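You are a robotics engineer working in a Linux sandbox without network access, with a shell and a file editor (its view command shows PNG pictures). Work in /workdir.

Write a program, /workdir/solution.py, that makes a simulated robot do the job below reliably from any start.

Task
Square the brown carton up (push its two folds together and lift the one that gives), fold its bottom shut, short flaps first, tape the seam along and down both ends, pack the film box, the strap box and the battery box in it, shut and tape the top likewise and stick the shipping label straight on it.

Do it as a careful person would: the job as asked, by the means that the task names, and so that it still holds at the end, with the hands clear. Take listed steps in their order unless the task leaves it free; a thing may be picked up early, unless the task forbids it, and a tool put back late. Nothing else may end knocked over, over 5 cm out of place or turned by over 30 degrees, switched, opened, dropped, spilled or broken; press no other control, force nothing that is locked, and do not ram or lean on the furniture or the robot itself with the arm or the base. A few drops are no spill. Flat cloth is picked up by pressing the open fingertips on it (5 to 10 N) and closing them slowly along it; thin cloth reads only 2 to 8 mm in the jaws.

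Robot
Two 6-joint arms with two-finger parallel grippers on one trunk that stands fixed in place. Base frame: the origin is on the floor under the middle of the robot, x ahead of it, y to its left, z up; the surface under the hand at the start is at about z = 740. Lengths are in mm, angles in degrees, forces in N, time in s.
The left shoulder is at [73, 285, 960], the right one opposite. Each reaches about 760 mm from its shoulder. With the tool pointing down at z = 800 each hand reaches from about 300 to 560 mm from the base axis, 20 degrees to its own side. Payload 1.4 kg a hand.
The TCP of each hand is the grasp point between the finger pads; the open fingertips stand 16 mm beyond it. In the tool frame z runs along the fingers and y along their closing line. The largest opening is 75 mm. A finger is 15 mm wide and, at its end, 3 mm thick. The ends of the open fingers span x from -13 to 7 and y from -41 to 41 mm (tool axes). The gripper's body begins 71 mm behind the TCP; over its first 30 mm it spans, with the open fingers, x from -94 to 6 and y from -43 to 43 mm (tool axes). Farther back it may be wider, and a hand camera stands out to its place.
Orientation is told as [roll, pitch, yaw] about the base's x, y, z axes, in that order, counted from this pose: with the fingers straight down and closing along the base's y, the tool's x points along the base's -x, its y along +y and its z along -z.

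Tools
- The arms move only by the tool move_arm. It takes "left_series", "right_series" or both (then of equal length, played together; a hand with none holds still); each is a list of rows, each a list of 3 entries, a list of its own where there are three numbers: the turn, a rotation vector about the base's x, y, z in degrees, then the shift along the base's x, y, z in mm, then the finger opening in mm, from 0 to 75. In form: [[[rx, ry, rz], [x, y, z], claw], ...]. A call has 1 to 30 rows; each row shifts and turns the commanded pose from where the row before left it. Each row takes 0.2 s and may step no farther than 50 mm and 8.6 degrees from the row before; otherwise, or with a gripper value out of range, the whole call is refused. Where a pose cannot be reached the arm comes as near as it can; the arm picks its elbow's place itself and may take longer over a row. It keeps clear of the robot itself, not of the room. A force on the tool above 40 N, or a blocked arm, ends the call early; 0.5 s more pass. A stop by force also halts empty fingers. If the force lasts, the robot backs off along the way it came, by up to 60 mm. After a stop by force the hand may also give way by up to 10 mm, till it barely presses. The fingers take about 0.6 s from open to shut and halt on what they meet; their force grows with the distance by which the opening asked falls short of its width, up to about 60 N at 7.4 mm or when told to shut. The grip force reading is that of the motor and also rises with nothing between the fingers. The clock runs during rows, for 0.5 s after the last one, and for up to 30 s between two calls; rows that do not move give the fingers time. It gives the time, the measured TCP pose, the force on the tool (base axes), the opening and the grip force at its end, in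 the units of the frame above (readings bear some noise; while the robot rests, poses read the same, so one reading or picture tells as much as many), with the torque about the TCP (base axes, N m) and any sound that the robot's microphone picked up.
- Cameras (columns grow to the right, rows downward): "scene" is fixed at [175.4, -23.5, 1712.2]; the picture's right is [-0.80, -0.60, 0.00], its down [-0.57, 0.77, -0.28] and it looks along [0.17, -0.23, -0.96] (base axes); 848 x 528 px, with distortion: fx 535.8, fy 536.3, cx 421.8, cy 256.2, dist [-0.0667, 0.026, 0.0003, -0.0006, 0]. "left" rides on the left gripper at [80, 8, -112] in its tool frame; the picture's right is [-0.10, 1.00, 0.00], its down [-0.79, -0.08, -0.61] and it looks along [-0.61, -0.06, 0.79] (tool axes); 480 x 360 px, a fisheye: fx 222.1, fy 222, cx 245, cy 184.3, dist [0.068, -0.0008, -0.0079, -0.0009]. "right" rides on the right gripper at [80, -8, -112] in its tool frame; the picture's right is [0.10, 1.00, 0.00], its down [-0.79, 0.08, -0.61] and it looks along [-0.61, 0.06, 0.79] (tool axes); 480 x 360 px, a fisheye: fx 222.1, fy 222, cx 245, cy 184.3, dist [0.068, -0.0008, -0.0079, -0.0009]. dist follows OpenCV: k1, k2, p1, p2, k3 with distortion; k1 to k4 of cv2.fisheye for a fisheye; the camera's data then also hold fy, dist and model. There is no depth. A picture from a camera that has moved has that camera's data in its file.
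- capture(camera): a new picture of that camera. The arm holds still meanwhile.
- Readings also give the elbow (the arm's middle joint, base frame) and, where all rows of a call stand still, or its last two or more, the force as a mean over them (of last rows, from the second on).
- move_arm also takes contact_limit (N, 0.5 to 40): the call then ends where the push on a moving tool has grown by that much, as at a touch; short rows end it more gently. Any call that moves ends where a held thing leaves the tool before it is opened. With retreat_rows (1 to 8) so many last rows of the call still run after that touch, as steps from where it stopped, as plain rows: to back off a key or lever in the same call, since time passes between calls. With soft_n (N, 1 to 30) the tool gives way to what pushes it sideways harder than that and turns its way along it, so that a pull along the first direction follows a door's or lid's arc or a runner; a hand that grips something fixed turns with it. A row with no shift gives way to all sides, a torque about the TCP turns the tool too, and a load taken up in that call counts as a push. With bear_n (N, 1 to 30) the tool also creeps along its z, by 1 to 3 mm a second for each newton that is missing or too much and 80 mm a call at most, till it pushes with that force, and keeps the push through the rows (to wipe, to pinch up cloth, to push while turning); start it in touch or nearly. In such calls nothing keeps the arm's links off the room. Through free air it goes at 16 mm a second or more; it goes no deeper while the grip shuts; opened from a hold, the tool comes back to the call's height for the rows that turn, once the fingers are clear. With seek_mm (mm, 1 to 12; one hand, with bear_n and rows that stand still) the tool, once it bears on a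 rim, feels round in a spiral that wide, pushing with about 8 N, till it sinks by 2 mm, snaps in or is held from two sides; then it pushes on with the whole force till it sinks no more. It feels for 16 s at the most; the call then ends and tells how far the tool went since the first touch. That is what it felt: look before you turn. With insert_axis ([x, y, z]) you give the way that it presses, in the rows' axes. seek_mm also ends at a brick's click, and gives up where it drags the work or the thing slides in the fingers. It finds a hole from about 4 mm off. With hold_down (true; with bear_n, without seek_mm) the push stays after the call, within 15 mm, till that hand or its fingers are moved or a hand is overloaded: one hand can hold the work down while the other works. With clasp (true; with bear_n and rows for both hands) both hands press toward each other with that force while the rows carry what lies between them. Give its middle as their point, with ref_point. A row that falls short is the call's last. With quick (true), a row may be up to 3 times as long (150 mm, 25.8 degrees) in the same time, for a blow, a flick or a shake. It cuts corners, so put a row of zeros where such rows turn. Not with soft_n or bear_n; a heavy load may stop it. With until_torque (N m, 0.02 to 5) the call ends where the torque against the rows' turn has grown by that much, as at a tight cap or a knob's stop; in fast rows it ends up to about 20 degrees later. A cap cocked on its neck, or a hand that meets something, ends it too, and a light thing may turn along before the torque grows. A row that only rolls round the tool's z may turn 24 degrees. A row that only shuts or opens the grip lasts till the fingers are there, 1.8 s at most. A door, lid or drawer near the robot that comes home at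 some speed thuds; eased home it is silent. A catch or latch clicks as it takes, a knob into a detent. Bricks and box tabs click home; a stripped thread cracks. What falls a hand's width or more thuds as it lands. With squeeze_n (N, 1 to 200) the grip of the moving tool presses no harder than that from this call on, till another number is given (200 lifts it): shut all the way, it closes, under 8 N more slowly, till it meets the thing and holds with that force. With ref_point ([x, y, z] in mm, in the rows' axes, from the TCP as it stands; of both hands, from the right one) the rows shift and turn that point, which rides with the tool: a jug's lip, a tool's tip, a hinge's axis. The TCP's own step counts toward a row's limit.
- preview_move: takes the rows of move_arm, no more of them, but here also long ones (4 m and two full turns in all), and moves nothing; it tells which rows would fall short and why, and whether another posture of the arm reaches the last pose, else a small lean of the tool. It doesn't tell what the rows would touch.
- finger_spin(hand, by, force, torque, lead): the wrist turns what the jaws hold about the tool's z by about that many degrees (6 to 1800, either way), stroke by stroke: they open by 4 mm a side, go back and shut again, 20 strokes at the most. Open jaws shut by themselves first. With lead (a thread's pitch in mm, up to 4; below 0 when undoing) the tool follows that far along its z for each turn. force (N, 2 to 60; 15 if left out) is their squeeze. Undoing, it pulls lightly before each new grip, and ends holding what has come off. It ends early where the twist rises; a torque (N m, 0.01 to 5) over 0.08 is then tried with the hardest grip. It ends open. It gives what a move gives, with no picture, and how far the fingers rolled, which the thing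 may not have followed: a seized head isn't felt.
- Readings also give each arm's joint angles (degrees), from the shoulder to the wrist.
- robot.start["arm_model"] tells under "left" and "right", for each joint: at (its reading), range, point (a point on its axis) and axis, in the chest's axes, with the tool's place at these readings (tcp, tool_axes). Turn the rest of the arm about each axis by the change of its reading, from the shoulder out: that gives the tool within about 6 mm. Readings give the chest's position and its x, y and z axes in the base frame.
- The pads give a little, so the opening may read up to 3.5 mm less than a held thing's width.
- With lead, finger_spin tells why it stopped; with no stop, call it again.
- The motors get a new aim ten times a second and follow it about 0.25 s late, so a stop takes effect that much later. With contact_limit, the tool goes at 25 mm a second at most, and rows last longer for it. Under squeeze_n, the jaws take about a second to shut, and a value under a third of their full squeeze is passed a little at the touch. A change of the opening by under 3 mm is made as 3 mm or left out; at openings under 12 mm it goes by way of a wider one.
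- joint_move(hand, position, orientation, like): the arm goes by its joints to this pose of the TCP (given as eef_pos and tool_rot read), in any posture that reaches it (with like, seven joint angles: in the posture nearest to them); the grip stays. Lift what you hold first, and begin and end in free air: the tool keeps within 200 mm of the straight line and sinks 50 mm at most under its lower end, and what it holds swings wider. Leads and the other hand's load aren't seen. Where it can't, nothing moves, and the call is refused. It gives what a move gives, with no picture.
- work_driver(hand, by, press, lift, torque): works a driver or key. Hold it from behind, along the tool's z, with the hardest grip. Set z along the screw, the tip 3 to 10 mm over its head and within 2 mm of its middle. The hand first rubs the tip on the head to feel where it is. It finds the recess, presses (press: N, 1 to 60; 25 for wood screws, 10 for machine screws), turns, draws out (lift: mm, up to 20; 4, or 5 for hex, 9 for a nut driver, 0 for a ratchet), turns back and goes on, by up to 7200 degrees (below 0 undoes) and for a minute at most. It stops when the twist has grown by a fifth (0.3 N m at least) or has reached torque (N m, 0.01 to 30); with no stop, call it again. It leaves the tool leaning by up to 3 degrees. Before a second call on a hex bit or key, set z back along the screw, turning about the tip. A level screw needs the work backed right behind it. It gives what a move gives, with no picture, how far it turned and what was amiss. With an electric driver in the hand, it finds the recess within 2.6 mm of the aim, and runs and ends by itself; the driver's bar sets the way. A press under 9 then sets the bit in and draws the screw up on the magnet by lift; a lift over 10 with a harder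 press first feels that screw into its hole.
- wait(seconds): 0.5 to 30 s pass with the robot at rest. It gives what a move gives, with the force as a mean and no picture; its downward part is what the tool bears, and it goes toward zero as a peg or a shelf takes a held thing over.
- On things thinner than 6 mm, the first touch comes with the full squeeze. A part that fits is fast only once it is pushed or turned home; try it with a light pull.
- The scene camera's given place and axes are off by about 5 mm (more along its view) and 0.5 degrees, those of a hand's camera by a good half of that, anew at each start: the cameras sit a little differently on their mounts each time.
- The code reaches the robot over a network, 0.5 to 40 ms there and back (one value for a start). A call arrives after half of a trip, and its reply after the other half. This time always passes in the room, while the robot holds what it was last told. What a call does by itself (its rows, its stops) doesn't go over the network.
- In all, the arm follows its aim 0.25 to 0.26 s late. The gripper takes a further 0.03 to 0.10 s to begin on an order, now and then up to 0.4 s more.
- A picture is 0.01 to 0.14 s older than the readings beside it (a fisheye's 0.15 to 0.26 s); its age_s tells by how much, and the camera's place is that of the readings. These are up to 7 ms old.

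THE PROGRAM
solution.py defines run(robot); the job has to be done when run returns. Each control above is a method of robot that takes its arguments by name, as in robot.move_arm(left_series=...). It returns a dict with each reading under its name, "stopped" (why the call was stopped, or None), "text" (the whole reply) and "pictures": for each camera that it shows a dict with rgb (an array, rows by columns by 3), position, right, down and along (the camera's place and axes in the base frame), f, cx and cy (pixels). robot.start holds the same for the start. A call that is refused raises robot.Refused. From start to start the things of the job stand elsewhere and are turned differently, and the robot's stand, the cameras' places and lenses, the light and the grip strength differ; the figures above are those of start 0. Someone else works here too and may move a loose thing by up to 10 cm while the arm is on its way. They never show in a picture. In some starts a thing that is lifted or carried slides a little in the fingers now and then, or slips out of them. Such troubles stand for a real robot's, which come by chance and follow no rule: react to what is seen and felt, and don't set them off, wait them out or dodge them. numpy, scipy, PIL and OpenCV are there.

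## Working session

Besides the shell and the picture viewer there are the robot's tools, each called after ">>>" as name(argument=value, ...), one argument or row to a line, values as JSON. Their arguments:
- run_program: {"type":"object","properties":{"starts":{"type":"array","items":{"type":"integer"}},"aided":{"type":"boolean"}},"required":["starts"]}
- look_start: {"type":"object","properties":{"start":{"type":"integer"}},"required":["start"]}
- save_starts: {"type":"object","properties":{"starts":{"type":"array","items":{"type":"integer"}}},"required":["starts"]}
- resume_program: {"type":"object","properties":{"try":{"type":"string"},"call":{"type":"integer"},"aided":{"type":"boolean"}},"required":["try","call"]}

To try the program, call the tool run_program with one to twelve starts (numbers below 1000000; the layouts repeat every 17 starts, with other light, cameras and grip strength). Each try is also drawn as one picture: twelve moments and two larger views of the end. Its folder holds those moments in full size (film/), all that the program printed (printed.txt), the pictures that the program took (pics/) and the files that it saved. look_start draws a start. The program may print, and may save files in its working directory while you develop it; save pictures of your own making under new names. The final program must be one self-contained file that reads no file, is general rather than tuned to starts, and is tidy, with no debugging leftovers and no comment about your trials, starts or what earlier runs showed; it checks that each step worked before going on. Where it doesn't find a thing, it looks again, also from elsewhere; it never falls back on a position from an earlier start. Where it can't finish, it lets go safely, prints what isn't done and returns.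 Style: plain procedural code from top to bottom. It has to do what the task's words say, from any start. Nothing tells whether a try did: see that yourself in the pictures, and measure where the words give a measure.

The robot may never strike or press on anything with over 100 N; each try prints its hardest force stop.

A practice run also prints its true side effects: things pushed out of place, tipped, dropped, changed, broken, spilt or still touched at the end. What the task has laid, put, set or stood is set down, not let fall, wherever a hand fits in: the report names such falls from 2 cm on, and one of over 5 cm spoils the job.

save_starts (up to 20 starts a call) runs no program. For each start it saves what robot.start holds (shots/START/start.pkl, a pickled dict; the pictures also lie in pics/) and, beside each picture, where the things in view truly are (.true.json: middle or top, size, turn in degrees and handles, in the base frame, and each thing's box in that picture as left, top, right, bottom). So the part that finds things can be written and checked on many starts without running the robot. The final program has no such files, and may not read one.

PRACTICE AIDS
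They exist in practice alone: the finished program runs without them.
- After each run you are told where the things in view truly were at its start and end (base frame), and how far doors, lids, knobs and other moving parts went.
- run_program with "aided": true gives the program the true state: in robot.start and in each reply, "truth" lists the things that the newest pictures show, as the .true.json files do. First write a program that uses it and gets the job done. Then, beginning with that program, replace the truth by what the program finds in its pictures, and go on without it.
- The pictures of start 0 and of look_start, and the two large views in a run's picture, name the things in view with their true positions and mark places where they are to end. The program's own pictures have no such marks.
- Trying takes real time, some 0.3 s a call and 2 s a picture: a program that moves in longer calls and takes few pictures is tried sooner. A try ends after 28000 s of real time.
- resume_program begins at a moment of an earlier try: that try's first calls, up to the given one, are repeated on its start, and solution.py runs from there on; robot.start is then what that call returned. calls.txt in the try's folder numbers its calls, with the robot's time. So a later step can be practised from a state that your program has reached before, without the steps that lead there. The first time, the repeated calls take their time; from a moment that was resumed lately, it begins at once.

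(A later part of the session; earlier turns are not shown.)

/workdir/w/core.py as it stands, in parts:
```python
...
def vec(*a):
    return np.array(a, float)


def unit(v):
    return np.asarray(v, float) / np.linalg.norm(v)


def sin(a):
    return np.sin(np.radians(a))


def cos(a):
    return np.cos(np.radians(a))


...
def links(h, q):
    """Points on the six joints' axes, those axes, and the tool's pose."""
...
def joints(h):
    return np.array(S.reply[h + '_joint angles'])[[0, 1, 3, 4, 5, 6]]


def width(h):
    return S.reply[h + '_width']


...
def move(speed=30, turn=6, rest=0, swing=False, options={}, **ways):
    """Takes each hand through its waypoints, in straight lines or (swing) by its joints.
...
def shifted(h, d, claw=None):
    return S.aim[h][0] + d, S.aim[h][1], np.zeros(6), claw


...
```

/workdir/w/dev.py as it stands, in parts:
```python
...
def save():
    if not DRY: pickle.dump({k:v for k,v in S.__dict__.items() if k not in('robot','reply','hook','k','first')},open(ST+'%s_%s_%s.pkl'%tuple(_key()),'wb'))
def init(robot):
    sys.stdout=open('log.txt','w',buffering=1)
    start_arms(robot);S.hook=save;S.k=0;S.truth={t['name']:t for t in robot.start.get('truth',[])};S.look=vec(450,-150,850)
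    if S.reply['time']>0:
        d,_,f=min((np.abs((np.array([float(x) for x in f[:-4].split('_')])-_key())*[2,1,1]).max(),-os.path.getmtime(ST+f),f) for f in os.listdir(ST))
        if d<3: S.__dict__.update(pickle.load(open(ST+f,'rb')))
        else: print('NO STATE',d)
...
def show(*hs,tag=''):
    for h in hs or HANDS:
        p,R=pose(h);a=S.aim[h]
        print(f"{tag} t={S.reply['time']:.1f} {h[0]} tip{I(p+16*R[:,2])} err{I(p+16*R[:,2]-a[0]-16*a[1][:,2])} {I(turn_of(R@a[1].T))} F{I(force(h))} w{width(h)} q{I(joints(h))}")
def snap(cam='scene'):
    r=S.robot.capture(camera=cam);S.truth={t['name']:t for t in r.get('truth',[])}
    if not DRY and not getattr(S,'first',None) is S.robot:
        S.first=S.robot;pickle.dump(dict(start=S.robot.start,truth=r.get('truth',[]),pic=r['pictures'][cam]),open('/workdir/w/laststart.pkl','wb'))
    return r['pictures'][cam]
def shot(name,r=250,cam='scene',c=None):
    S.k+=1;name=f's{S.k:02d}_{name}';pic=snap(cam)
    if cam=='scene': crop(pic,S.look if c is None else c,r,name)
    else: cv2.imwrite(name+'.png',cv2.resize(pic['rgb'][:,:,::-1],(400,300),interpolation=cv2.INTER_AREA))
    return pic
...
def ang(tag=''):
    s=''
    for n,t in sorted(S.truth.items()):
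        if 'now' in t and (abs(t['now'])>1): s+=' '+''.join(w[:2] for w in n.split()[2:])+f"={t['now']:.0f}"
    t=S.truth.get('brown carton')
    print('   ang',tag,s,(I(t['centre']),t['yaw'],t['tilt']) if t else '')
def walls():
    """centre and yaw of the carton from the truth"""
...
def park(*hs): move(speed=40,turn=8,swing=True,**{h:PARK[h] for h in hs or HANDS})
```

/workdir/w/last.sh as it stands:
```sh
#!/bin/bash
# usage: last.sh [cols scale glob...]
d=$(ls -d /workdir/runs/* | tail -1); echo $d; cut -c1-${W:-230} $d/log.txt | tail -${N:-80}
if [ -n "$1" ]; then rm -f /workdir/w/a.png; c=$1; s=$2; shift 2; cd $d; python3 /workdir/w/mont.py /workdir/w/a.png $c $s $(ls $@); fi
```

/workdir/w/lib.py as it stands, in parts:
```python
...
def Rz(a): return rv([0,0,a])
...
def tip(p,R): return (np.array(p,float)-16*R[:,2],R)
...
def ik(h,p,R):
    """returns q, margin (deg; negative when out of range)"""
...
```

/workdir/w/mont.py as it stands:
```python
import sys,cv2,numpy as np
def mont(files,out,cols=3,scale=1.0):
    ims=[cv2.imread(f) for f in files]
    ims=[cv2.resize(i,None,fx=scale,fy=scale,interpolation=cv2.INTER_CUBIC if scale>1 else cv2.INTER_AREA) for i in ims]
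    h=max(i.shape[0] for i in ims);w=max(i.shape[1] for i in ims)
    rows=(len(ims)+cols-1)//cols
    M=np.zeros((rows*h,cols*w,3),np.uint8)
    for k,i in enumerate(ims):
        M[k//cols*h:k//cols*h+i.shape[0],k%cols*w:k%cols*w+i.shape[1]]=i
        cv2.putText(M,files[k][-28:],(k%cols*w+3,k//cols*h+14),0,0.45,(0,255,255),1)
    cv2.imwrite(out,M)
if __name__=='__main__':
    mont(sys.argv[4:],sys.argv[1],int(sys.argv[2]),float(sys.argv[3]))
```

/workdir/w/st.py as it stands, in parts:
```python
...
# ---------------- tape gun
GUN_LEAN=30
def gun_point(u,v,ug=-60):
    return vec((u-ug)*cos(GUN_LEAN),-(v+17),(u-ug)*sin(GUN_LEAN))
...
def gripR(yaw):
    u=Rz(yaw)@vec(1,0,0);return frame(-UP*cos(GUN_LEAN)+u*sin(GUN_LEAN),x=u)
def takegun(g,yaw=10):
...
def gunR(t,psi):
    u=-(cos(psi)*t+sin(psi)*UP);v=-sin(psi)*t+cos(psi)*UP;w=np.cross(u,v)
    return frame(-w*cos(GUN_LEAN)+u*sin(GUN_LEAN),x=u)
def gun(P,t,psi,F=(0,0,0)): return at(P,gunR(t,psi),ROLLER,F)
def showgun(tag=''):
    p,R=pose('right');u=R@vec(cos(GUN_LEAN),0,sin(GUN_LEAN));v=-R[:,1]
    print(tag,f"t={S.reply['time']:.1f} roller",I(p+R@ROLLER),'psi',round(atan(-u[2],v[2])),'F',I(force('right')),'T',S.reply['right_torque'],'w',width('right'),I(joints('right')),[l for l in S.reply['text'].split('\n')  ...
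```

```bash
cd /workdir && w/last.sh 4 1 's*.png'
```

```text
/workdir/runs/046_start15
 t=204.9 roller [446 -98 936] psi 83 F [-5 -5 0] T [0.04, 0.44, 0.07] w 21.9 [38 3 83 40 124 14] ['heard: rip']
   ang   babofl=89 bawa=92 frbofl=90 frtofl=-2 lebofl=90 lewa=88 ribofl=90 riwa=88 ('[377 -151 866]', -88.0, 91)
 t=209.4 roller [446 -67 935] psi 50 F [-3 -9 -3] T [-0.36, 0.11, -0.14] w 21.9 [60 18 78 32 143 -11] ['heard: rip, rip']
   ang   babofl=89 bawa=92 frbofl=90 frtofl=2 lebofl=90 lewa=88 ribofl=90 riwa=88 ('[367 -152 866]', -88.0, 90)
 t=213.5 roller [442 -57 929] psi 15 F [0 1 2] T [-0.45, -0.13, 0.03] w 21.9 [73 39 86 -6 165 -49] []
   ang   babofl=89 batofl=4 bawa=92 frbofl=90 frtofl=2 lebofl=90 lewa=88 ribofl=90 ('[364 -152 866]', -88.0, 90)
 t=215.5 roller [442 -30 929] psi 13 F [-1 -11 -1] T [0.0, 0.04, 0.05] w 21.9 [74 45 77 -5 166 -52] []
   ang   babofl=89 bawa=92 frbofl=90 lebofl=90 lewa=88 ribofl=90 ('[365 -151 866]', -88.0, 90)
 t=217.2 roller [438 -34 927] psi 10 F [-2 -7 1] T [-0.33, -0.1, 0.19] w 21.9 [74 49 75 -5 169 -54] []
   ang   babofl=89 bawa=92 frbofl=90 frtofl=1 lebofl=90 lewa=88 ribofl=90 ('[365 -151 866]', -88.0, 90)
 t=219.3 roller [439 -50 922] psi 4 F [-2 4 8] T [-1.23, -0.44, 0.17] w 21.9 [74 49 82 -13 168 -61] []
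   ang   babofl=89 bawa=92 frbofl=90 lebofl=90 lewa=88 ribofl=90 ('[363 -166 866]', -88.0, 90)
 t=220.6 roller [435 -68 919] psi 1 F [1 12 2] T [-1.47, -0.5, 0.25] w 21.9 [74 48 88 -15 168 -63] []
   ang   babofl=89 bawa=92 frbofl=90 lebofl=90 lewa=88 ribofl=90 ('[363 -166 866]', -88.0, 90)
 t=225.8 roller [457 -91 927] psi 42 F [-3 0 5] T [-1.15, -0.25, -0.39] w 21.9 [62 16 91 15 149 -21] []
   ang   babofl=89 bawa=92 frbofl=90 lebofl=90 lewa=88 ribofl=90 ('[363 -166 866]', -88.0, 90)
 t=227.2 roller [442 25 882] psi 61 F [-3 -6 -7] T [0.27, 0.01, -0.05] w 21.9 [61 26 73 29 135 -4] ['heard: snap']
   ang   babofl=89 frbofl=90 frtofl=-1 lebofl=90 lewa=88 ribofl=90 ('[367 -177 866]', -97.0, 90)
```

View /workdir/w/a.png

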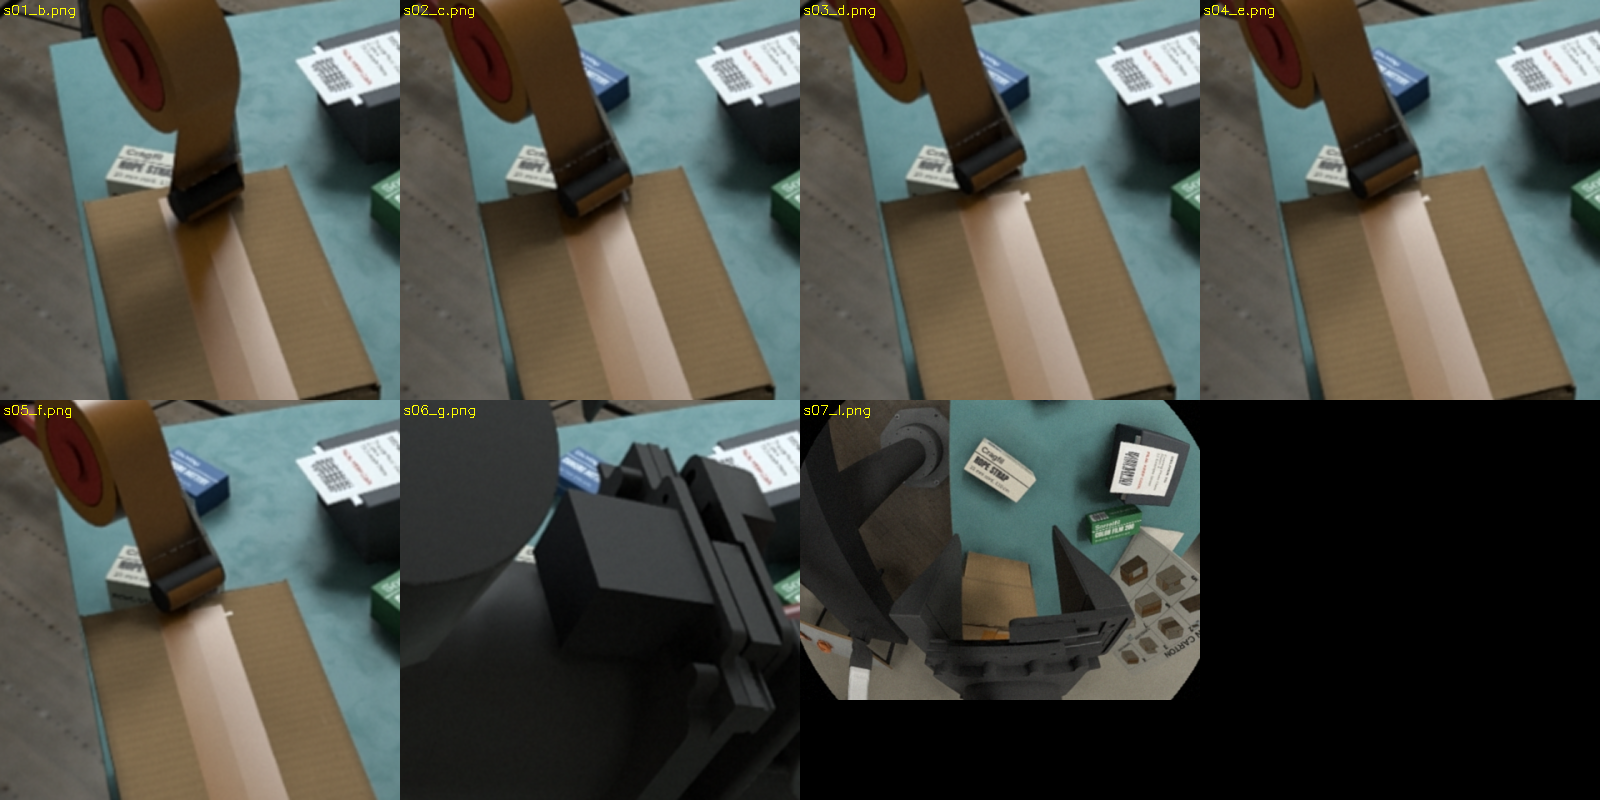

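```bash
cd /workdir && grep -n "" runs/046_start15/calls.txt | sed -n '1,14p'; cat > solution.py <<'E'
import sys; sys.path.insert(0,'/workdir/w')
from st import *
def run(robot):
    init(robot);snap()
    c,yaw=vec(444,-152,866),2;S.look=c+vec(0,90,50);Z=Rz(yaw);o=c*[1,1,0];zh=919
    W=lambda x,y,z:o+Z@vec(x,y,zh+z)
    t=Z@vec(0,1,0);t2=Rz(26)@t
    move(speed=6,right=gun(W(8,152,12),t2,16,t),rest=1);showgun();shot('d',150);ang()
    move(speed=6,right=gun(W(8,155,-45),t2,14),rest=1);showgun();shot('e',150);ang()
    move(speed=6,right=gun(W(8,125,-45),t2,14),rest=1);showgun();shot('f',150);ang()
    move(speed=6,right=gun(W(8,105,-55),t2,14),rest=1);showgun();ang()
    move(speed=6,right=gun(W(8,115,-55),t2,55),rest=1);showgun();snap();ang()
    move(speed=15,right=gun(W(8,170,-35),t2,60),rest=1);showgun()
    move(speed=15,right=gun(W(8,150,100),t2,90),rest=1)
    move(swing=True,right=gun(W(0,-250,100),t,100))
    move(swing=True,left=at((430,90,980),rpy(0,0,-90),claw=75));shot('l',cam='left');ang()
    save()
E
python3 w/dry.py
```

```text
1:1 1.9 s move_arm
2:2 3.8 s move_arm
3:3 5.9 s move_arm
4:4 7.2 s move_arm
5:5 7.2 s capture
6:6 9.8 s move_arm
7:7 11.7 s move_arm
8:8 14.0 s move_arm
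9:9 17.3 s move_arm
10:10 19.0 s move_arm
11:11 21.3 s move_arm
12:12 23.2 s move_arm
13:13 25.2 s move_arm
14:14 27.1 s move_arm
UNREACH left [430.  90. 980.] [ 34.  45.  41.  94.  90. -56.]
dry ok
```

```bash
cd /workdir && grep -E "213\.[0-9] s" runs/046_start15/calls.txt; sed -i 's/at((430,90,980),rpy(0,0,-90)/at((430,70,950),rpy(0,-3,-85)/' solution.py; python3 w/dry.py
```

```text
118 213.5 s move_arm
119 213.5 s capture
dry ok
```

>>> resume_program(
  try="046_start15",
  call=118,
  aided=true,
)

```text
start 15: the program ran to its end; ended at 240 s after 15 calls; force stops 0; side effects: order gun is still touched; picture: runs/047_start15/film.png
truly, at the start (base frame, mm): film box middle [684.0, 59.0, 759.0], turned 25.0 degrees; brown carton inside top [466.0, -91.0, 818.0], turned -99.0 degrees; strap box middle [438.0, 132.0, 760.0], turned -30.0 degrees; battery box middle [488.0, 291.0, 755.0], turned -56.0 degrees; shipping label middle [651.0, 192.0, 815.0], turned -80.0 degrees; brown carton front bottom flap middle [422.0, -84.0, 742.0], turned to 0.0 degrees (shut 90.0, open 0.0); brown carton left bottom flap middle [432.0, -50.0, 748.0], turned to 0.0 degrees (shut 90.0, open 0.0); brown carton back bottom flap middle [398.0, -232.0, 751.0], turned to 0.0 degrees (shut 90.0, open 0.0); brown carton right bottom flap middle [397.0, -268.0, 744.0], turned to -0.0 degrees (shut 90.0, open 0.0); brown carton left wall middle [516.0, -64.0, 748.0], turned to 2.0 degrees (shut 90.0, open 0.0); brown carton back wall middle [486.0, -246.0, 751.0], turned to 178.0 degrees (shut 90.0, open 0.0); brown carton right wall middle [481.0, -281.0, 744.0], turned to 2.0 degrees (shut 90.0, open 0.0); brown carton left top flap middle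 [599.0, -77.0, 748.0], turned to 0.0 degrees (shut 90.0, open 0.0); brown carton front top flap middle [598.0, -113.0, 742.0], turned to 0.0 degrees (shut 90.0, open 0.0); label feeder middle [676.0, 196.0, 777.0], turned -80.0 degrees; brown carton back top flap middle [574.0, -261.0, 751.0], turned to 0.0 degrees (shut 90.0, open 0.0)
truly, at the end (base frame, mm): brown carton middle [363.0, -184.0, 866.0], turned -87.0 degrees; film box middle [684.0, 59.0, 759.0], turned 25.0 degrees; strap box middle [438.0, 132.0, 760.0], turned -30.0 degrees; battery box middle [488.0, 291.0, 755.0], turned -56.0 degrees; shipping label middle [651.0, 192.0, 815.0], turned -80.0 degrees; red tape gun middle [449.0, -482.0, 1139.0], turned 73.0 degrees; brown carton left wall middle [434.0, -71.0, 866.0], turned to 87.6 degrees (shut 90.0, open 0.0); brown carton left bottom flap middle [435.0, -109.0, 913.0], turned to 90.0 degrees (shut 90.0, open 0.0); brown carton left top flap middle [434.0, -71.0, 782.0], turned to 0.0 degrees (shut 90.0, open 0.0); brown carton front bottom flap middle [401.0, -182.0, 917.0], turned to 90.3 degrees (shut 90.0, open 0.0); brown carton back bottom flap middle [479.0, -184.0, 918.0], turned to 88.8 degrees (shut 90.0, open 0.0); brown carton back wall middle [517.0, -182.0, 866.0], turned to 92.4 degrees (shut 90.0, open 0.0); brown carton front top flap middle [364.0, -184.0, 778.0], turned to 1.2 degrees (shut 90.0, open 0.0); brown carton back top flap middle [516.0, -182.0, 778.0], turned to 1.4 degrees (shut 90.0, open 0.0); brown carton right bottom flap middle [445.0, -256.0, 913.0], turned to 90.2 degrees (shut 90.0, open 0.0); label feeder middle [676.0, 196.0, 777.0], turned -80.0 degrees
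truly, parts that move: brown carton front bottom flap turns from 90 (shut) to 0 (open) degrees: 0 at the start, 0 to 90.3 on the way, 90.3 at the end; brown carton left bottom flap turns from 90 (shut) to 0 (open) degrees: 0 at the start, 0 to 90 on the way, 90 at the end; brown carton back bottom flap turns from 90 (shut) to 0 (open) degrees: 0 at the start, 0 to 88.9 on the way, 88.8 at the end; brown carton right bottom flap turns from 90 (shut) to 0 (open) degrees: -0 at the start, -0 to 90.4 on the way, 90.2 at the end; brown carton left wall turns from 90 (shut) to 0 (open) degrees: 2 at the start, 2 to 87.6 on the way, 87.6 at the end; brown carton back wall turns from 90 (shut) to 0 (open) degrees: 178 at the start, 92.4 to 178 on the way, 92.4 at the end; brown carton right wall turns from 90 (shut) to 0 (open) degrees: 2 at the start, 2 to 87.6 on the way, 87.6 at the end; brown carton left top flap turns from 90 (shut) to 0 (open) degrees: 0 at the start, 0 to 0 on the way, 0 at the end
```

```bash
cd /workdir && w/last.sh 4 1 's*.png'
```

```text
/workdir/runs/047_start15
 t=216.1 roller [438 5 929] psi 19 F [-1 -13 -6] T [0.37, 0.13, -0.03] w 21.9 [75 48 66 7 165 -43] []
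   ang   babofl=89 bawa=92 frbofl=90 frtofl=1 lebofl=90 lewa=88 ribofl=90 ('[363 -153 866]', -88.0, 90)
 t=219.0 roller [441 5 871] psi 16 F [-1 0 -1] T [0.32, 0.28, 0.1] w 21.9 [75 54 71 -6 166 -47] []
   ang   babofl=89 batofl=2 bawa=92 frbofl=90 frtofl=1 lebofl=90 lewa=88 ('[363 -153 866]', -88.0, 90)
 t=220.7 roller [442 -25 861] psi 15 F [1 12 -6] T [0.31, 0.17, -0.12] w 21.9 [74 50 83 -14 164 -49] []
   ang   babofl=89 batofl=2 bawa=92 frbofl=90 frtofl=1 lebofl=90 lewa=88 ('[363 -162 866]', -88.0, 90)
 t=222.2 roller [442 -46 853] psi 14 F [1 9 -7] T [0.32, 0.16, -0.09] w 21.9 [74 47 91 -20 164 -50] []
   ang   babofl=89 batofl=2 bawa=92 frbofl=90 frtofl=1 lebofl=90 lewa=88 ('[363 -162 866]', -88.0, 90)
 t=227.6 roller [445 -30 860] psi 57 F [2 2 -6] T [0.28, 0.01, -0.07] w 21.9 [59 16 94 14 134 -11] []
   ang   babofl=89 batofl=1 bawa=92 frbofl=90 frtofl=1 lebofl=90 lewa=88 ribofl=90 ('[363 -184 866]', -87.0, 90)
 t=229.1 roller [443 24 885] psi 62 F [-3 -11 -9] T [0.22, 0.08, -0.05] w 21.9 [60 23 77 26 133 -6] ['heard: snap']
   ang   babofl=89 batofl=1 bawa=92 frbofl=90 frtofl=1 lebofl=90 lewa=88 ribofl=90 ('[363 -184 866]', -87.0, 90)
```

View /workdir/w/a.png

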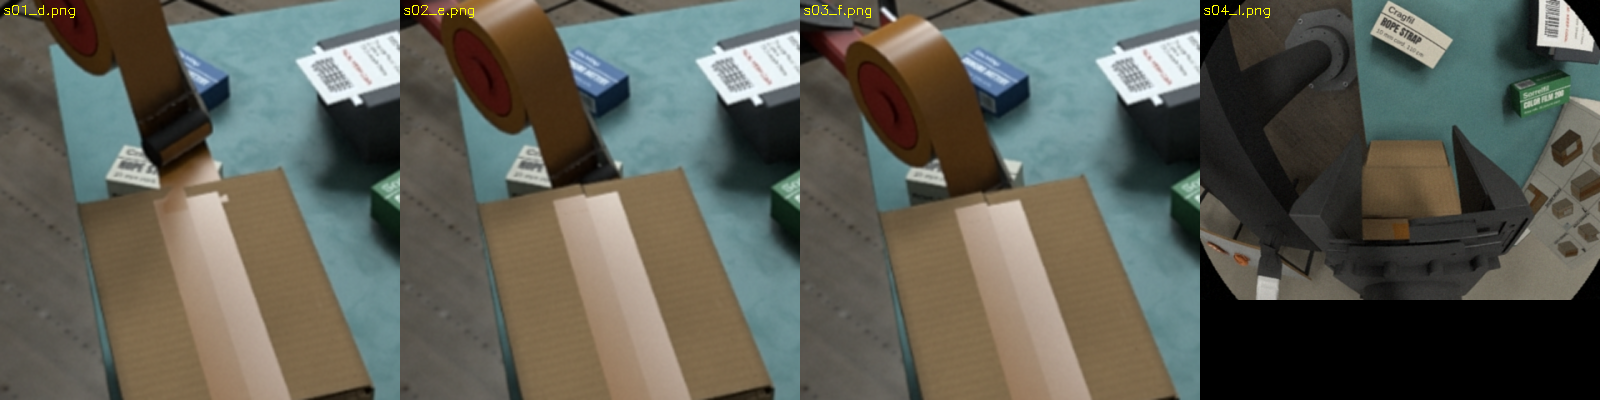

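```bash
cd /workdir && ls runs/047_start15/film; tail -3 runs/047_start15/calls.txt; cat > solution.py <<'E'
import sys; sys.path.insert(0,'/workdir/w')
from st import *
def run(robot):
    init(robot)
    move(swing=True,left=at((420,-10,1010),rpy(0,-35,-70),claw=75));shot('l',cam='left')
    move(swing=True,left=at((420,-60,980),rpy(0,-35,-70),claw=75));shot('l',cam='left')
E
python3 w/dry.py
```

```text
00_192s.png
01_205s.png
02_205s.png
03_214s.png
04_216s.png
05_219s.png
06_219s.png
07_221s.png
08_228s.png
09_240s.png
10_240s.png
11_240s.png
131 235.9 s move_arm
132 239.7 s move_arm
133 239.7 s capture
dry ok
```

>>> resume_program(
  try="047_start15",
  call=132,
)

```text
start 15: the program ran to its end; ended at 243 s after 4 calls; force stops 0; side effects: order gun is still touched; picture: runs/048_start15/film.png
truly, at the start (base frame, mm): film box middle [684.0, 59.0, 759.0], turned 25.0 degrees; brown carton inside top [466.0, -91.0, 818.0], turned -99.0 degrees; strap box middle [438.0, 132.0, 760.0], turned -30.0 degrees; battery box middle [488.0, 291.0, 755.0], turned -56.0 degrees; shipping label middle [651.0, 192.0, 815.0], turned -80.0 degrees; brown carton front bottom flap middle [422.0, -84.0, 742.0], turned to 0.0 degrees (shut 90.0, open 0.0); brown carton left bottom flap middle [432.0, -50.0, 748.0], turned to 0.0 degrees (shut 90.0, open 0.0); brown carton back bottom flap middle [398.0, -232.0, 751.0], turned to 0.0 degrees (shut 90.0, open 0.0); brown carton right bottom flap middle [397.0, -268.0, 744.0], turned to -0.0 degrees (shut 90.0, open 0.0); brown carton left wall middle [516.0, -64.0, 748.0], turned to 2.0 degrees (shut 90.0, open 0.0); brown carton back wall middle [486.0, -246.0, 751.0], turned to 178.0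 degrees (shut 90.0, open 0.0); brown carton right wall middle [481.0, -281.0, 744.0], turned to 2.0 degrees (shut 90.0, open 0.0); brown carton left top flap middle [599.0, -77.0, 748.0], turned to 0.0 degrees (shut 90.0, open 0.0); brown carton front top flap middle [598.0, -113.0, 742.0], turned to 0.0 degrees (shut 90.0, open 0.0); label feeder middle [676.0, 196.0, 777.0], turned -80.0 degrees; brown carton back top flap middle [574.0, -261.0, 751.0], turned to 0.0 degrees (shut 90.0, open 0.0)
truly, at the end (base frame, mm): brown carton middle [363.0, -184.0, 866.0], turned -87.0 degrees; film box middle [684.0, 59.0, 759.0], turned 25.0 degrees; brown carton inside top [440.0, -180.0, 911.0], turned -87.0 degrees; strap box middle [438.0, 132.0, 760.0], turned -30.0 degrees; battery box middle [488.0, 291.0, 755.0], turned -56.0 degrees; shipping label middle [651.0, 192.0, 815.0], turned -80.0 degrees; brown carton left bottom flap middle [435.0, -109.0, 913.0], turned to 90.0 degrees (shut 90.0, open 0.0); red tape gun middle [449.0, -482.0, 1139.0], turned 73.0 degrees; brown carton left wall middle [434.0, -71.0, 866.0], turned to 87.6 degrees (shut 90.0, open 0.0); brown carton front bottom flap middle [401.0, -182.0, 917.0], turned to 90.3 degrees (shut 90.0, open 0.0); brown carton back bottom flap middle [479.0, -184.0, 918.0], turned to 88.8 degrees (shut 90.0, open 0.0); brown carton left top flap middle [434.0, -71.0, 782.0], turned to 0.0 degrees (shut 90.0, open 0.0); brown carton back wall middle [517.0, -182.0, 866.0], turned to 92.4 degrees (shut 90.0, open 0.0); brown carton right bottom flap middle [445.0, -256.0, 913.0], turned to 90.2 degrees (shut 90.0, open 0.0); brown carton front top flap middle [364.0, -184.0, 778.0], turned to 1.2 degrees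 (shut 90.0, open 0.0); brown carton right wall middle [446.0, -295.0, 866.0], turned to 87.6 degrees (shut 90.0, open 0.0)
truly, parts that move: brown carton front bottom flap turns from 90 (shut) to 0 (open) degrees: 0 at the start, 0 to 90.3 on the way, 90.3 at the end; brown carton left bottom flap turns from 90 (shut) to 0 (open) degrees: 0 at the start, 0 to 90 on the way, 90 at the end; brown carton back bottom flap turns from 90 (shut) to 0 (open) degrees: 0 at the start, 0 to 88.9 on the way, 88.8 at the end; brown carton right bottom flap turns from 90 (shut) to 0 (open) degrees: -0 at the start, -0 to 90.4 on the way, 90.2 at the end; brown carton left wall turns from 90 (shut) to 0 (open) degrees: 2 at the start, 2 to 87.6 on the way, 87.6 at the end; brown carton back wall turns from 90 (shut) to 0 (open) degrees: 178 at the start, 92.4 to 178 on the way, 92.4 at the end; brown carton right wall turns from 90 (shut) to 0 (open) degrees: 2 at the start, 2 to 87.6 on the way, 87.6 at the end; brown carton left top flap turns from 90 (shut) to 0 (open) degrees: 0 at the start, 0 to 0 on the way, 0 at the end
```

```bash
cd /workdir && w/last.sh 2 1.5 'pics/*left.png'
```

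```text
/workdir/runs/048_start15
```

View /workdir/w/a.png

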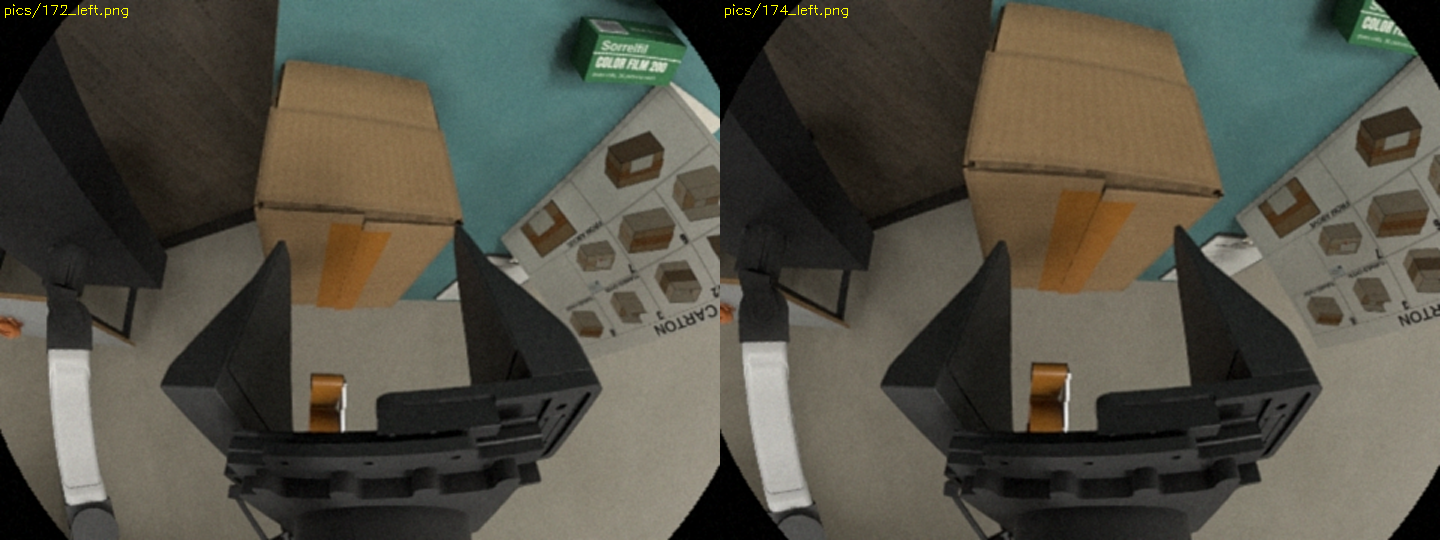

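```bash
cd /workdir; cat > w/lay.py <<'E'
import json,glob,numpy as np
L={}
for s in range(17):
    T={}
    for f in sorted(glob.glob(f'/workdir/shots/{s}/pics/*.true.json')):
        for t in json.load(open(f))['things']: T[t['name']]=t
    L[s]=T
if __name__=='__main__':
    for s,T in L.items():
        g=lambda n:(*map(int,T[n].get('centre',T[n].get('top'))[:2]),int(T[n]['yaw'])) if n in T else None
        print(s,*[f"{k}{g(n)}" for k,n in (('C','brown carton inside'),('F','film box'),('S','strap box'),('B','battery box'),('L','label feeder'),('G','red tape gun'))])
E
python3 w/lay.py
cat > w/clear.py <<'E'
from core import *
def capsules(h,q,claw=40,gunal=None):
    P,ax,p,R=links(h,q);T=lambda *a:p+R@vec(*a)
    e,k=P[2],P[3];f=unit(k-e);up=np.cross(f,ax[1]);bend=e+55*up+30*f
    C=[(P[0],P[1],60,'base'),(P[1],e,48,'upper'),(e,bend,48,'elbow'),(bend,k,42,'fore'),(k,P[4],45,'wrist'),(P[4],T(-44,0,-110),40,'neck'),
       (T(-75,-25,-88),T(-75,25,-88),22,'body'),(T(-12,-25,-88),T(-12,25,-88),22,'body'),(T(-44,-25,-90),T(-44,25,-90),25,'body'),(T(0,0,-130),T(80,0,-112),16,'cam')]
    C+=[(T(-15,s*(claw/2+8),-65),T(-3,s*(claw/2+2),10),10,'finger') for s in (1,-1)]
    if gunal is not None:
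        G=lambda u,v:T((u+60)*cos(gunal),-(v+17),(u+60)*sin(gunal))
        C+=[(G(-145,-17),G(-20,-17),18,'handle'),(G(37,8),G(37,8),58,'roll'),(G(80,-30),G(125,-32),30,'head')]
    return C
def clearance(A,B):
    best=(1e9,)
    t=np.linspace(0,1,9)[:,None]
    for a in A:
        pa=a[0]+t*(a[1]-a[0])
        for b in B:
            pb=b[0]+t*(b[1]-b[0]);d=np.linalg.norm(pa[:,None]-pb[None],axis=2).min()-a[2]-b[2]
            if d<best[0]: best=(round(d),a[3],b[3])
    return best
E
```

```text
0 C(276, -274, -66) F(485, -88, 177) S(314, -70, 33) B(304, 76, 45) L(516, 72, -116) GNone
1 C(447, -258, -110) F(607, -103, -176) S(463, -73, 5) B(518, 119, 5) LNone GNone
2 C(405, -255, -90) F(575, -94, 159) S(371, -16, -1) B(455, 103, -18) L(581, 50, -90) GNone
3 C(413, -163, -97) F(540, 37, -99) S(375, 62, 147) B(533, 206, 91) LNone GNone
4 C(385, -94, -87) F(505, 111, 12) S(359, 144, 35) B(299, 252, -76) L(528, 310, -73) GNone
5 C(316, -230, -78) F(563, -100, -13) S(355, -21, -143) B(267, 148, -52) L(521, 151, -104) G(414, -616, 10)
6 C(355, -205, -90) F(585, -34, -140) S(379, -10, -82) B(251, 42, 142) L(531, 100, -90) G(414, -616, 10)
7 C(346, -141, -86) F(529, 60, 175) S(367, 78, 55) B(363, 308, 100) L(525, 237, -72) GNone
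8 C(430, -156, -91) F(542, 49, -7) S(399, 57, -156) B(361, 163, -52) L(555, 211, -103) GNone
9 C(245, -83, -90) F(482, 106, 173) S(348, 175, 11) B(359, 276, -166) L(485, 224, -96) GNone
10 C(502, -240, -102) F(609, -36, 20) S(468, -23, 150) B(440, 110, 75) LNone GNone
11 C(400, -152, -58) F(347, 106, 178) S(571, 90, -21) B(434, 312, 160) L(594, 246, -67) G(464, -516, 10)
12 C(345, -283, -107) F(430, -77, -96) S(286, -63, 106) B(329, 142, -158) L(554, 50, -89) GNone
13 C(534, -248, -114) F(681, -52, -22) S(413, -71, -21) B(387, 47, 114) L(537, 128, -69) GNone
14 C(229, -120, -89) F(427, 43, -26) S(277, 97, -101) B(266, 263, 172) L(451, 252, -116) GNone
15 C(466, -91, -99) F(684, 59, 25) S(438, 132, -30) B(488, 291, -56) L(676, 196, -80) GNone
16 C(348, -61, -90) F(590, 92, 1) S(390, 107, -8) B(395, 232, 62) L(562, 227, -56) GNone
```

```bash
cd /workdir && cat > w/t11.py <<'E'
import sys; sys.path.insert(0,'/workdir/w')
import st
from st import *
for g in ((414,-666),(514,-666),(564,-616),(514,-566),(564,-516),(414,-466),(364,-516),(464,-516)):
  s=''
  for ug in (-45,-60,-90):
    s+=f' | {ug}:'
    for al in (0,10,15,20,25,30):
        st.GUN_LEAN=al;p=vec(*g,769)+Rz(10)@vec(ug,-17,0)
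        d=[d for d in range(0,60) if min(ik('right',p+vec(0,0,k),gripR(10+d))[1] for k in (0,70))>1.5]
        s+=f' {d[0] if d else "--":>2}'
  print(g,s)
E
python3 w/t11.py
```

```text
(414, -666)  | -45:  0  0  0  0  0  0 | -60:  0  0  0  0  0  0 | -90:  0  0  0  0  0  0
(514, -666)  | -45: -- --  4  3  3  2 | -60: --  3  2  2  1  1 | -90: --  0  0  0  0  0
(564, -616)  | -45: -- -- -- 10 10 10 | -60: -- --  9  9  8  8 | -90: --  8  7  6  6  6
(514, -566)  | -45: 14 12 11 10 10  9 | -60: 13 10  9  9  8  8 | -90: 10  7  6  6  5  5
(564, -516)  | -45: 22 20 19 18 18 17 | -60: 21 19 18 17 16 16 | -90: 19 16 15 14 14 13
(414, -466)  | -45: 16 13 11 10  9  8 | -60: 15 11  9  8  7  6 | -90: 11  7  5  3  2  1
(364, -516)  | -45:  5  1  0  0  0  0 | -60:  3  0  0  0  0  0 | -90:  0  0  0  0  0  0
(464, -516)  | -45: 15 12 11 10  9  9 | -60: 14 11  9  8  8  7 | -90: 10  7  6  5  4  3
```

```bash
cd /workdir && cat > w/t12.py <<'E'
import sys; sys.path.insert(0,'/workdir/w')
import st
from st import *
from clear import *
def study(c,phi,al,zt,psi=8):
    st.GUN_LEAN=al;RO=gun_point(138,-48);t=vec(cos(phi),sin(phi),0);n=vec(sin(phi),-cos(phi),0);o=vec(*c,zt)
    RQ=[ik('right',*at(o+s*t+z*UP,gunR(t,p),RO)[:2]) for s,z,p in((100,12,psi+5),(130,-50,psi),(160,-50,psi+20))]
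    RC=[capsules('right',q,22,al) for q,m in RQ];best=[]
    for lean in (20,30,40,50,60):
      for head in (-90,-70,-50,-30):
        for s in (-40,0):
            R=rpy(0,-lean,head);w=[ik('left',*tip(o+s*t+dz*UP,R)[:2]) for dz in(0,40)]
            m=min(x[1] for x in w)
            if m<5: continue
            LC=capsules('left',w[0][0]);cl=min(clearance(LC,x) for x in RC)
            best.append((cl,lean,head,s,round(m)))
    best.sort(reverse=True)
    print(zt,c,'phi',phi,'al',al,'Rm',round(min(m for q,m in RQ)),best[:2])
for zt in (919,846):
  for c in ((420,-120),(430,-200),(470,-200),(430,-280)):
    for phi,al in ((90,15),(100,15),(110,20)): study(c,phi,al,zt)
E
python3 w/t12.py
```

```text
919 (420, -120) phi 90 al 15 Rm -31 [((15, 'upper', 'fore'), 50, -50, -40, 59), ((13, 'body', 'head'), 50, -50, 0, 71)]
919 (420, -120) phi 100 al 15 Rm 8 [((-7, 'upper', 'wrist'), 50, -50, 0, 71), ((-7, 'body', 'head'), 60, -50, 0, 68)]
919 (420, -120) phi 110 al 20 Rm 8 [((-29, 'upper', 'wrist'), 60, -50, 0, 68), ((-30, 'upper', 'wrist'), 60, -30, 0, 66)]
919 (430, -200) phi 90 al 15 Rm 7 [((-11, 'upper', 'fore'), 50, -70, 0, 26), ((-19, 'wrist', 'roll'), 60, -70, 0, 59)]
919 (430, -200) phi 100 al 15 Rm 11 [((-7, 'upper', 'wrist'), 50, -50, 0, 31), ((-7, 'body', 'head'), 60, -50, 0, 65)]
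919 (430, -200) phi 110 al 20 Rm 10 [((-14, 'upper', 'wrist'), 60, -30, 0, 52), ((-20, 'wrist', 'roll'), 60, -50, 0, 65)]
919 (470, -200) phi 90 al 15 Rm 11 [((-19, 'wrist', 'roll'), 60, -70, 0, 38), ((-23, 'fore', 'fore'), 50, -50, 0, 14)]
919 (470, -200) phi 100 al 15 Rm 15 [((-7, 'body', 'head'), 60, -50, 0, 47), ((-19, 'upper', 'fore'), 50, -50, 0, 14)]
919 (470, -200) phi 110 al 20 Rm 15 [((-13, 'upper', 'wrist'), 60, -30, 0, 37), ((-20, 'wrist', 'roll'), 60, -50, 0, 47)]
919 (430, -280) phi 90 al 15 Rm 11 [((-35, 'fore', 'fore'), 60, -70, 0, 12), ((-56, 'fore', 'fore'), 60, -50, 0, 15)]
919 (430, -280) phi 100 al 15 Rm 14 [((-12, 'elbow', 'wrist'), 60, -50, 0, 15), ((-34, 'wrist', 'roll'), 60, -70, 0, 12)]
919 (430, -280) phi 110 al 20 Rm 13 [((-21, 'wrist', 'roll'), 60, -50, 0, 15), ((-42, 'wrist', 'roll'), 60, -70, 0, 12)]
846 (420, -120) phi 90 al 15 Rm -22 [((25, 'body', 'head'), 40, -50, 0, 66), ((24, 'fore', 'fore'), 40, -30, 0, 62)]
846 (420, -120) phi 100 al 15 Rm 8 [((14, 'fore', 'fore'), 50, -30, 0, 70), ((7, 'upper', 'wrist'), 60, -50, -40, 67)]
846 (420, -120) phi 110 al 20 Rm 8 [((-9, 'upper', 'wrist'), 60, -30, 0, 66), ((-9, 'upper', 'wrist'), 50, -50, 0, 74)]
846 (430, -200) phi 90 al 15 Rm 7 [((-2, 'fore', 'fore'), 50, -70, 0, 46), ((-18, 'fore', 'fore'), 60, -70, -40, 52)]
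846 (430, -200) phi 100 al 15 Rm 11 [((7, 'body', 'head'), 50, -50, 0, 52), ((-2, 'fore', 'fore'), 60, -50, -40, 54)]
846 (430, -200) phi 110 al 20 Rm 10 [((12, 'upper', 'wrist'), 50, -30, 0, 40), ((3, 'body', 'head'), 60, -30, 0, 63)]
846 (470, -200) phi 90 al 15 Rm 11 [((-3, 'fore', 'fore'), 50, -70, 0, 25), ((-17, 'fore', 'fore'), 50, -50, 0, 33)]
846 (470, -200) phi 100 al 15 Rm 15 [((6, 'upper', 'fore'), 50, -50, 0, 33), ((-7, 'body', 'head'), 60, -50, 0, 64)]
846 (470, -200) phi 110 al 20 Rm 15 [((3, 'upper', 'fore'), 50, -30, 0, 24), ((3, 'body', 'head'), 60, -30, 0, 53)]
846 (430, -280) phi 90 al 15 Rm 11 [((-29, 'fore', 'fore'), 60, -70, 0, 28), ((-41, 'cam', 'head'), 60, -90, 0, 6)]
846 (430, -280) phi 100 al 15 Rm 14 [((-21, 'fore', 'elbow'), 60, -50, 0, 30), ((-34, 'wrist', 'roll'), 60, -70, 0, 28)]
846 (430, -280) phi 110 al 20 Rm 13 [((-18, 'elbow', 'elbow'), 60, -30, 0, 13), ((-21, 'wrist', 'roll'), 60, -50, 0, 30)]
```

```bash
cd /workdir && cat > w/t12.py <<'E'
import sys; sys.path.insert(0,'/workdir/w')
import st
from st import *
from clear import *
def study(c,phi,al,zt,psi=8):
    st.GUN_LEAN=al;RO=gun_point(138,-48);t=vec(cos(phi),sin(phi),0);n=vec(sin(phi),-cos(phi),0);o=vec(*c,zt)
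    RQ=[ik('right',*at(o+s*t+z*UP,gunR(t,p),RO)[:2]) for s,z,p in((126,-45,psi),(155,-45,psi))]
    RC=[capsules('right',q,22,al) for q,m in RQ];best=[]
    for lean in (10,20,30,40,50):
      for head in (-70,-50,-30):
        for s,k in ((40,0),(85,0),(85,-50)):
            R=rpy(0,-lean,head);w=[ik('left',*tip(o+s*t+k*n+dz*UP,R)[:2]) for dz in(0,40)]
            m=min(x[1] for x in w)
            if m<5: continue
            LC=capsules('left',w[0][0],0);cl=min(clearance(LC,x) for x in RC)
            best.append((cl,lean,head,s,k,round(m)))
    best.sort(reverse=True)
    print(zt,c,'phi',phi,'al',al,'Rm',round(min(m for q,m in RQ)),I(links('right',RQ[0][0])[0][4]),best[:1])
for zt in (919,846):
  for c in ((420,-120),(430,-200),(480,-200),(430,-280),(480,-280)):
    for phi,al in ((80,15),(90,15),(100,15),(110,20)): study(c,phi,al,zt)
E
python3 w/t12.py
```

```text
919 (420, -120) phi 80 al 15 Rm -137 [292 193 933] [((-14, 'finger', 'roll'), 30, -30, 40, 0, 23)]
919 (420, -120) phi 90 al 15 Rm -36 [266 268 944] [((47, 'finger', 'head'), 40, -30, 40, 0, 52)]
919 (420, -120) phi 100 al 15 Rm 7 [203 250 944] [((19, 'base', 'wrist'), 50, -30, 40, 0, 71)]
919 (420, -120) phi 110 al 20 Rm 6 [145 222 946] [((-30, 'base', 'wrist'), 50, -30, 85, -50, 59)]
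919 (430, -200) phi 80 al 15 Rm -21 [353 222 944] [((53, 'fore', 'elbow'), 40, -50, 40, 0, 15)]
919 (430, -200) phi 90 al 15 Rm 6 [281 202 944] [((33, 'cam', 'roll'), 30, -70, 85, -50, 26)]
919 (430, -200) phi 100 al 15 Rm 10 [213 170 944] [((36, 'fore', 'elbow'), 30, -50, 85, -50, 29)]
919 (430, -200) phi 110 al 20 Rm 9 [155 142 946] [((28, 'fore', 'elbow'), 40, -30, 85, -50, 47)]
919 (480, -200) phi 80 al 15 Rm -35 [394 208 944] [((46, 'finger', 'head'), 50, -30, 40, 0, 21)]
919 (480, -200) phi 90 al 15 Rm 10 [331 202 944] [((38, 'fore', 'fore'), 50, -50, 40, 0, 31)]
919 (480, -200) phi 100 al 15 Rm 15 [263 170 944] [((38, 'finger', 'head'), 30, -50, 85, -50, 8)]
919 (480, -200) phi 110 al 20 Rm 15 [205 142 946] [((38, 'upper', 'wrist'), 50, -30, 40, 0, 29)]
919 (430, -280) phi 80 al 15 Rm 6 [353 142 944] [((-1, 'cam', 'roll'), 50, -70, 85, 0, 21)]
919 (430, -280) phi 90 al 15 Rm 9 [281 122 944] [((5, 'fore', 'elbow'), 40, -70, 85, -50, 17)]
919 (430, -280) phi 100 al 15 Rm 13 [213 90 944] [((15, 'cam', 'roll'), 50, -50, 40, 0, 9)]
919 (430, -280) phi 110 al 20 Rm 11 [155 62 946] [((25, 'body', 'roll'), 40, -50, 85, -50, 14)]
919 (480, -280) phi 80 al 15 Rm 10 [403 142 944] [((8, 'fore', 'fore'), 50, -70, 85, -50, 25)]
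919 (480, -280) phi 90 al 15 Rm 14 [331 122 944] [((12, 'body', 'roll'), 50, -70, 85, -50, 29)]
919 (480, -280) phi 100 al 15 Rm 19 [263 90 944] [((10, 'fore', 'fore'), 50, -30, 85, 0, 9)]
919 (480, -280) phi 110 al 20 Rm 18 [205 62 946] [((12, 'body', 'roll'), 50, -50, 85, -50, 31)]
846 (420, -120) phi 80 al 15 Rm -135 [292 195 874] [((-12, 'finger', 'roll'), 20, -50, 40, 0, 15)]
846 (420, -120) phi 90 al 15 Rm -38 [265 265 873] [((45, 'finger', 'head'), 20, -30, 40, 0, 18)]
846 (420, -120) phi 100 al 15 Rm 6 [203 250 871] [((42, 'base', 'wrist'), 40, -30, 40, 0, 67)]
846 (420, -120) phi 110 al 20 Rm 6 [145 222 873] [((9, 'base', 'wrist'), 50, -30, 85, -50, 51)]
846 (430, -200) phi 80 al 15 Rm -23 [353 222 871] [((54, 'fore', 'elbow'), 40, -50, 40, 0, 38)]
846 (430, -200) phi 90 al 15 Rm 6 [281 202 871] [((33, 'cam', 'roll'), 30, -70, 85, -50, 48)]
846 (430, -200) phi 100 al 15 Rm 10 [213 170 871] [((26, 'cam', 'roll'), 20, -70, 85, -50, 18)]
846 (430, -200) phi 110 al 20 Rm 9 [155 142 873] [((37, 'fore', 'elbow'), 40, -30, 40, 0, 38)]
846 (480, -200) phi 80 al 15 Rm -39 [391 205 874] [((41, 'finger', 'head'), 50, -30, 40, 0, 41)]
846 (480, -200) phi 90 al 15 Rm 6 [331 202 871] [((38, 'finger', 'head'), 30, -50, 85, -50, 31)]
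846 (480, -200) phi 100 al 15 Rm 15 [263 170 871] [((31, 'fore', 'elbow'), 30, -50, 85, -50, 32)]
846 (480, -200) phi 110 al 20 Rm 15 [205 142 873] [((33, 'cam', 'roll'), 30, -50, 85, -50, 31)]
846 (430, -280) phi 80 al 15 Rm 6 [353 142 871] [((-1, 'cam', 'roll'), 50, -70, 85, 0, 41)]
846 (430, -280) phi 90 al 15 Rm 9 [281 122 871] [((-10, 'fore', 'elbow'), 40, -50, 85, 0, 20)]
846 (430, -280) phi 100 al 15 Rm 13 [213 90 871] [((2, 'cam', 'roll'), 40, -50, 85, 0, 26)]
846 (430, -280) phi 110 al 20 Rm 11 [155 62 873] [((14, 'fore', 'elbow'), 40, -30, 85, 0, 19)]
846 (480, -280) phi 80 al 15 Rm 10 [403 142 871] [((-1, 'fore', 'elbow'), 40, -70, 85, -50, 12)]
846 (480, -280) phi 90 al 15 Rm 14 [331 122 871] [((-5, 'fore', 'elbow'), 50, -50, 85, 0, 31)]
846 (480, -280) phi 100 al 15 Rm 18 [263 90 871] [((2, 'cam', 'roll'), 50, -70, 85, -50, 50)]
846 (480, -280) phi 110 al 20 Rm 11 [205 62 873] [((3, 'fore', 'elbow'), 50, -30, 85, 0, 32)]
```

```bash
cd /workdir && sed -i 's/^GUN_LEAN=30/GUN_LEAN=15/' w/st.py && cat >> w/st.py <<'E'
from clear import capsules,clearance
def gap(): return clearance(capsules('left',joints('left'),width('left')),capsules('right',joints('right'),22,GUN_LEAN))
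def arch(W,zt,right):
    """left-hand pose on the carton that keeps farthest from the right arm"""
    RC=capsules('right',ik('right',*right[:2])[0],22,GUN_LEAN);best=[]
    for lean in (20,30,40,50):
      for head in (-70,-50,-30):
        for x,y in ((0,40),(-40,50),(-50,85)):
            R=rpy(0,-lean,head);w=[ik('left',*tip(W(x,y,dz),R)[:2]) for dz in(0,40)]
            if min(k[1] for k in w)>5: best.append((clearance(capsules('left',w[0][0],0),RC),lean,head,x,y))
    print('arch',max(best));return max(best)[1:]
E
cat > solution.py <<'E'
import sys; sys.path.insert(0,'/workdir/w')
from st import *
def run(robot):
    init(robot);snap()
    c,yaw=walls();c=c+vec(2,0,0);S.look=c+vec(0,40,60);Z=Rz(yaw);o=c*[1,1,0];zh=919
    W=lambda x,y,z:o+Z@vec(x,y,zh+z)
    park('right')
    takegun((564,-516))
    RL=rpy(0,-42,yaw-78)
    move(swing=True,left=tip(W(0,45,100),RL,claw=75))
    move(speed=15,left=tip(W(0,45,50),RL))
    move(speed=8,left=[tip(W(0,45,25),RL,(0,0,-6),70),tip(W(0,45,10),RL,(0,0,-9),55)],rest=2);show('left');snap();ang()
    t=Z@vec(0,1,0)
    move(swing=True,right=gun(W(0,-190,60),t,105))
    move(speed=15,right=gun(W(0,-150,-45),t,115));showgun()
    move(speed=8,right=[gun(W(0,-126,-52),t,115),gun(W(0,-126,-52),t,115,6*t)],rest=2);showgun();print(gap())
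    move(speed=8,right=[gun(W(0,-126,-10),t,115,6*t+UP),gun(W(0,-122,10),t,110,3*t+UP),gun(W(0,-112,22),t,105,t+UP)],rest=1);showgun()
    move(speed=8,right=[gun(W(0,-95,12),t,95,t-4*UP),gun(W(0,0,12.5),t,80,t-5*UP)],rest=1);showgun();print(gap());shot('a');ang()
    move(speed=15,left=shifted('left',vec(0,15,25)))
    move(speed=25,left=shifted('left',vec(-20,120,60)))
    move(swing=True,left=at((330,420,1130),rpy(0,-60,15),claw=0))
    t2=Rz(8)@t
    move(speed=8,right=[gun(W(0,60,12.5),t,60,t-5*UP),gun(W(0,105,12.5),t2,35,t-4*UP)],rest=1);showgun();shot('b');ang()
    move(speed=8,right=[gun(W(0,150,14),t2,20,t),gun(W(0,150,-20),t2,10),gun(W(0,145,-40),t2,8)],rest=1);showgun();shot('c');ang()
    lean,head,x,y=arch(W,zh,gun(W(0,126,-45),t2,8));R=rpy(0,-lean,head)
    move(swing=True,left=tip(W(x,y,170),rpy(0,-70,head)));show('left');print(gap())
    move(speed=20,left=tip(W(x,y,30),R));show('left');print(gap())
    move(speed=10,left=tip(W(x,y,0),R,-9*UP),rest=1);show('left');print(gap());shot('d');ang()
    save()
    move(speed=8,left=tip(W(x,y,0),R,-9*UP+2*t),right=gun(W(0,126,-35),t2,8,-5*t),rest=2);showgun();show('left');print(gap());snap();ang()
    move(speed=6,right=gun(W(0,126,-55),t2,8,-5*t-UP),rest=2);showgun();shot('e');ang()
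    move(speed=8,right=gun(W(0,140,-55),t2,8),rest=1);showgun()
    move(speed=20,left=[tip(W(x,y,30),R),tip(W(x,y,170),rpy(0,-70,head))])
    move(swing=True,left=at((330,420,1130),rpy(0,-60,15),claw=0))
    for psi in (25,40,55): move(speed=8,right=gun(W(0,145,-75),t2,psi),rest=1);showgun()
    move(speed=15,right=[gun(W(0,170,-35),t2,60),gun(W(0,150,100),t2,90)]);showgun()
    move(swing=True,right=gun(W(0,-250,100),t,100))
    move(swing=True,left=at(W(-20,170,90),rpy(0,-35,-70),claw=75));shot('l',cam='left');ang()
E
python3 w/dry.py
```

```text
Traceback (most recent call last):
  File "/workdir/w/dry.py", line 22, in <module>
    try: runpy.run_path('/workdir/solution.py')['run'](Robot())
         ~~~~~~~~~~~~~~~~~~~~~~~~~~~~~~~~~~~~~~~~~~~~~^^^^^^^^^
  File "/workdir/solution.py", line 5, in run
    c,yaw=walls();c=c+vec(2,0,0);S.look=c+vec(0,40,60);Z=Rz(yaw);o=c*[1,1,0];zh=919
    ^^^^^
TypeError: cannot unpack non-iterable NoneType object
```

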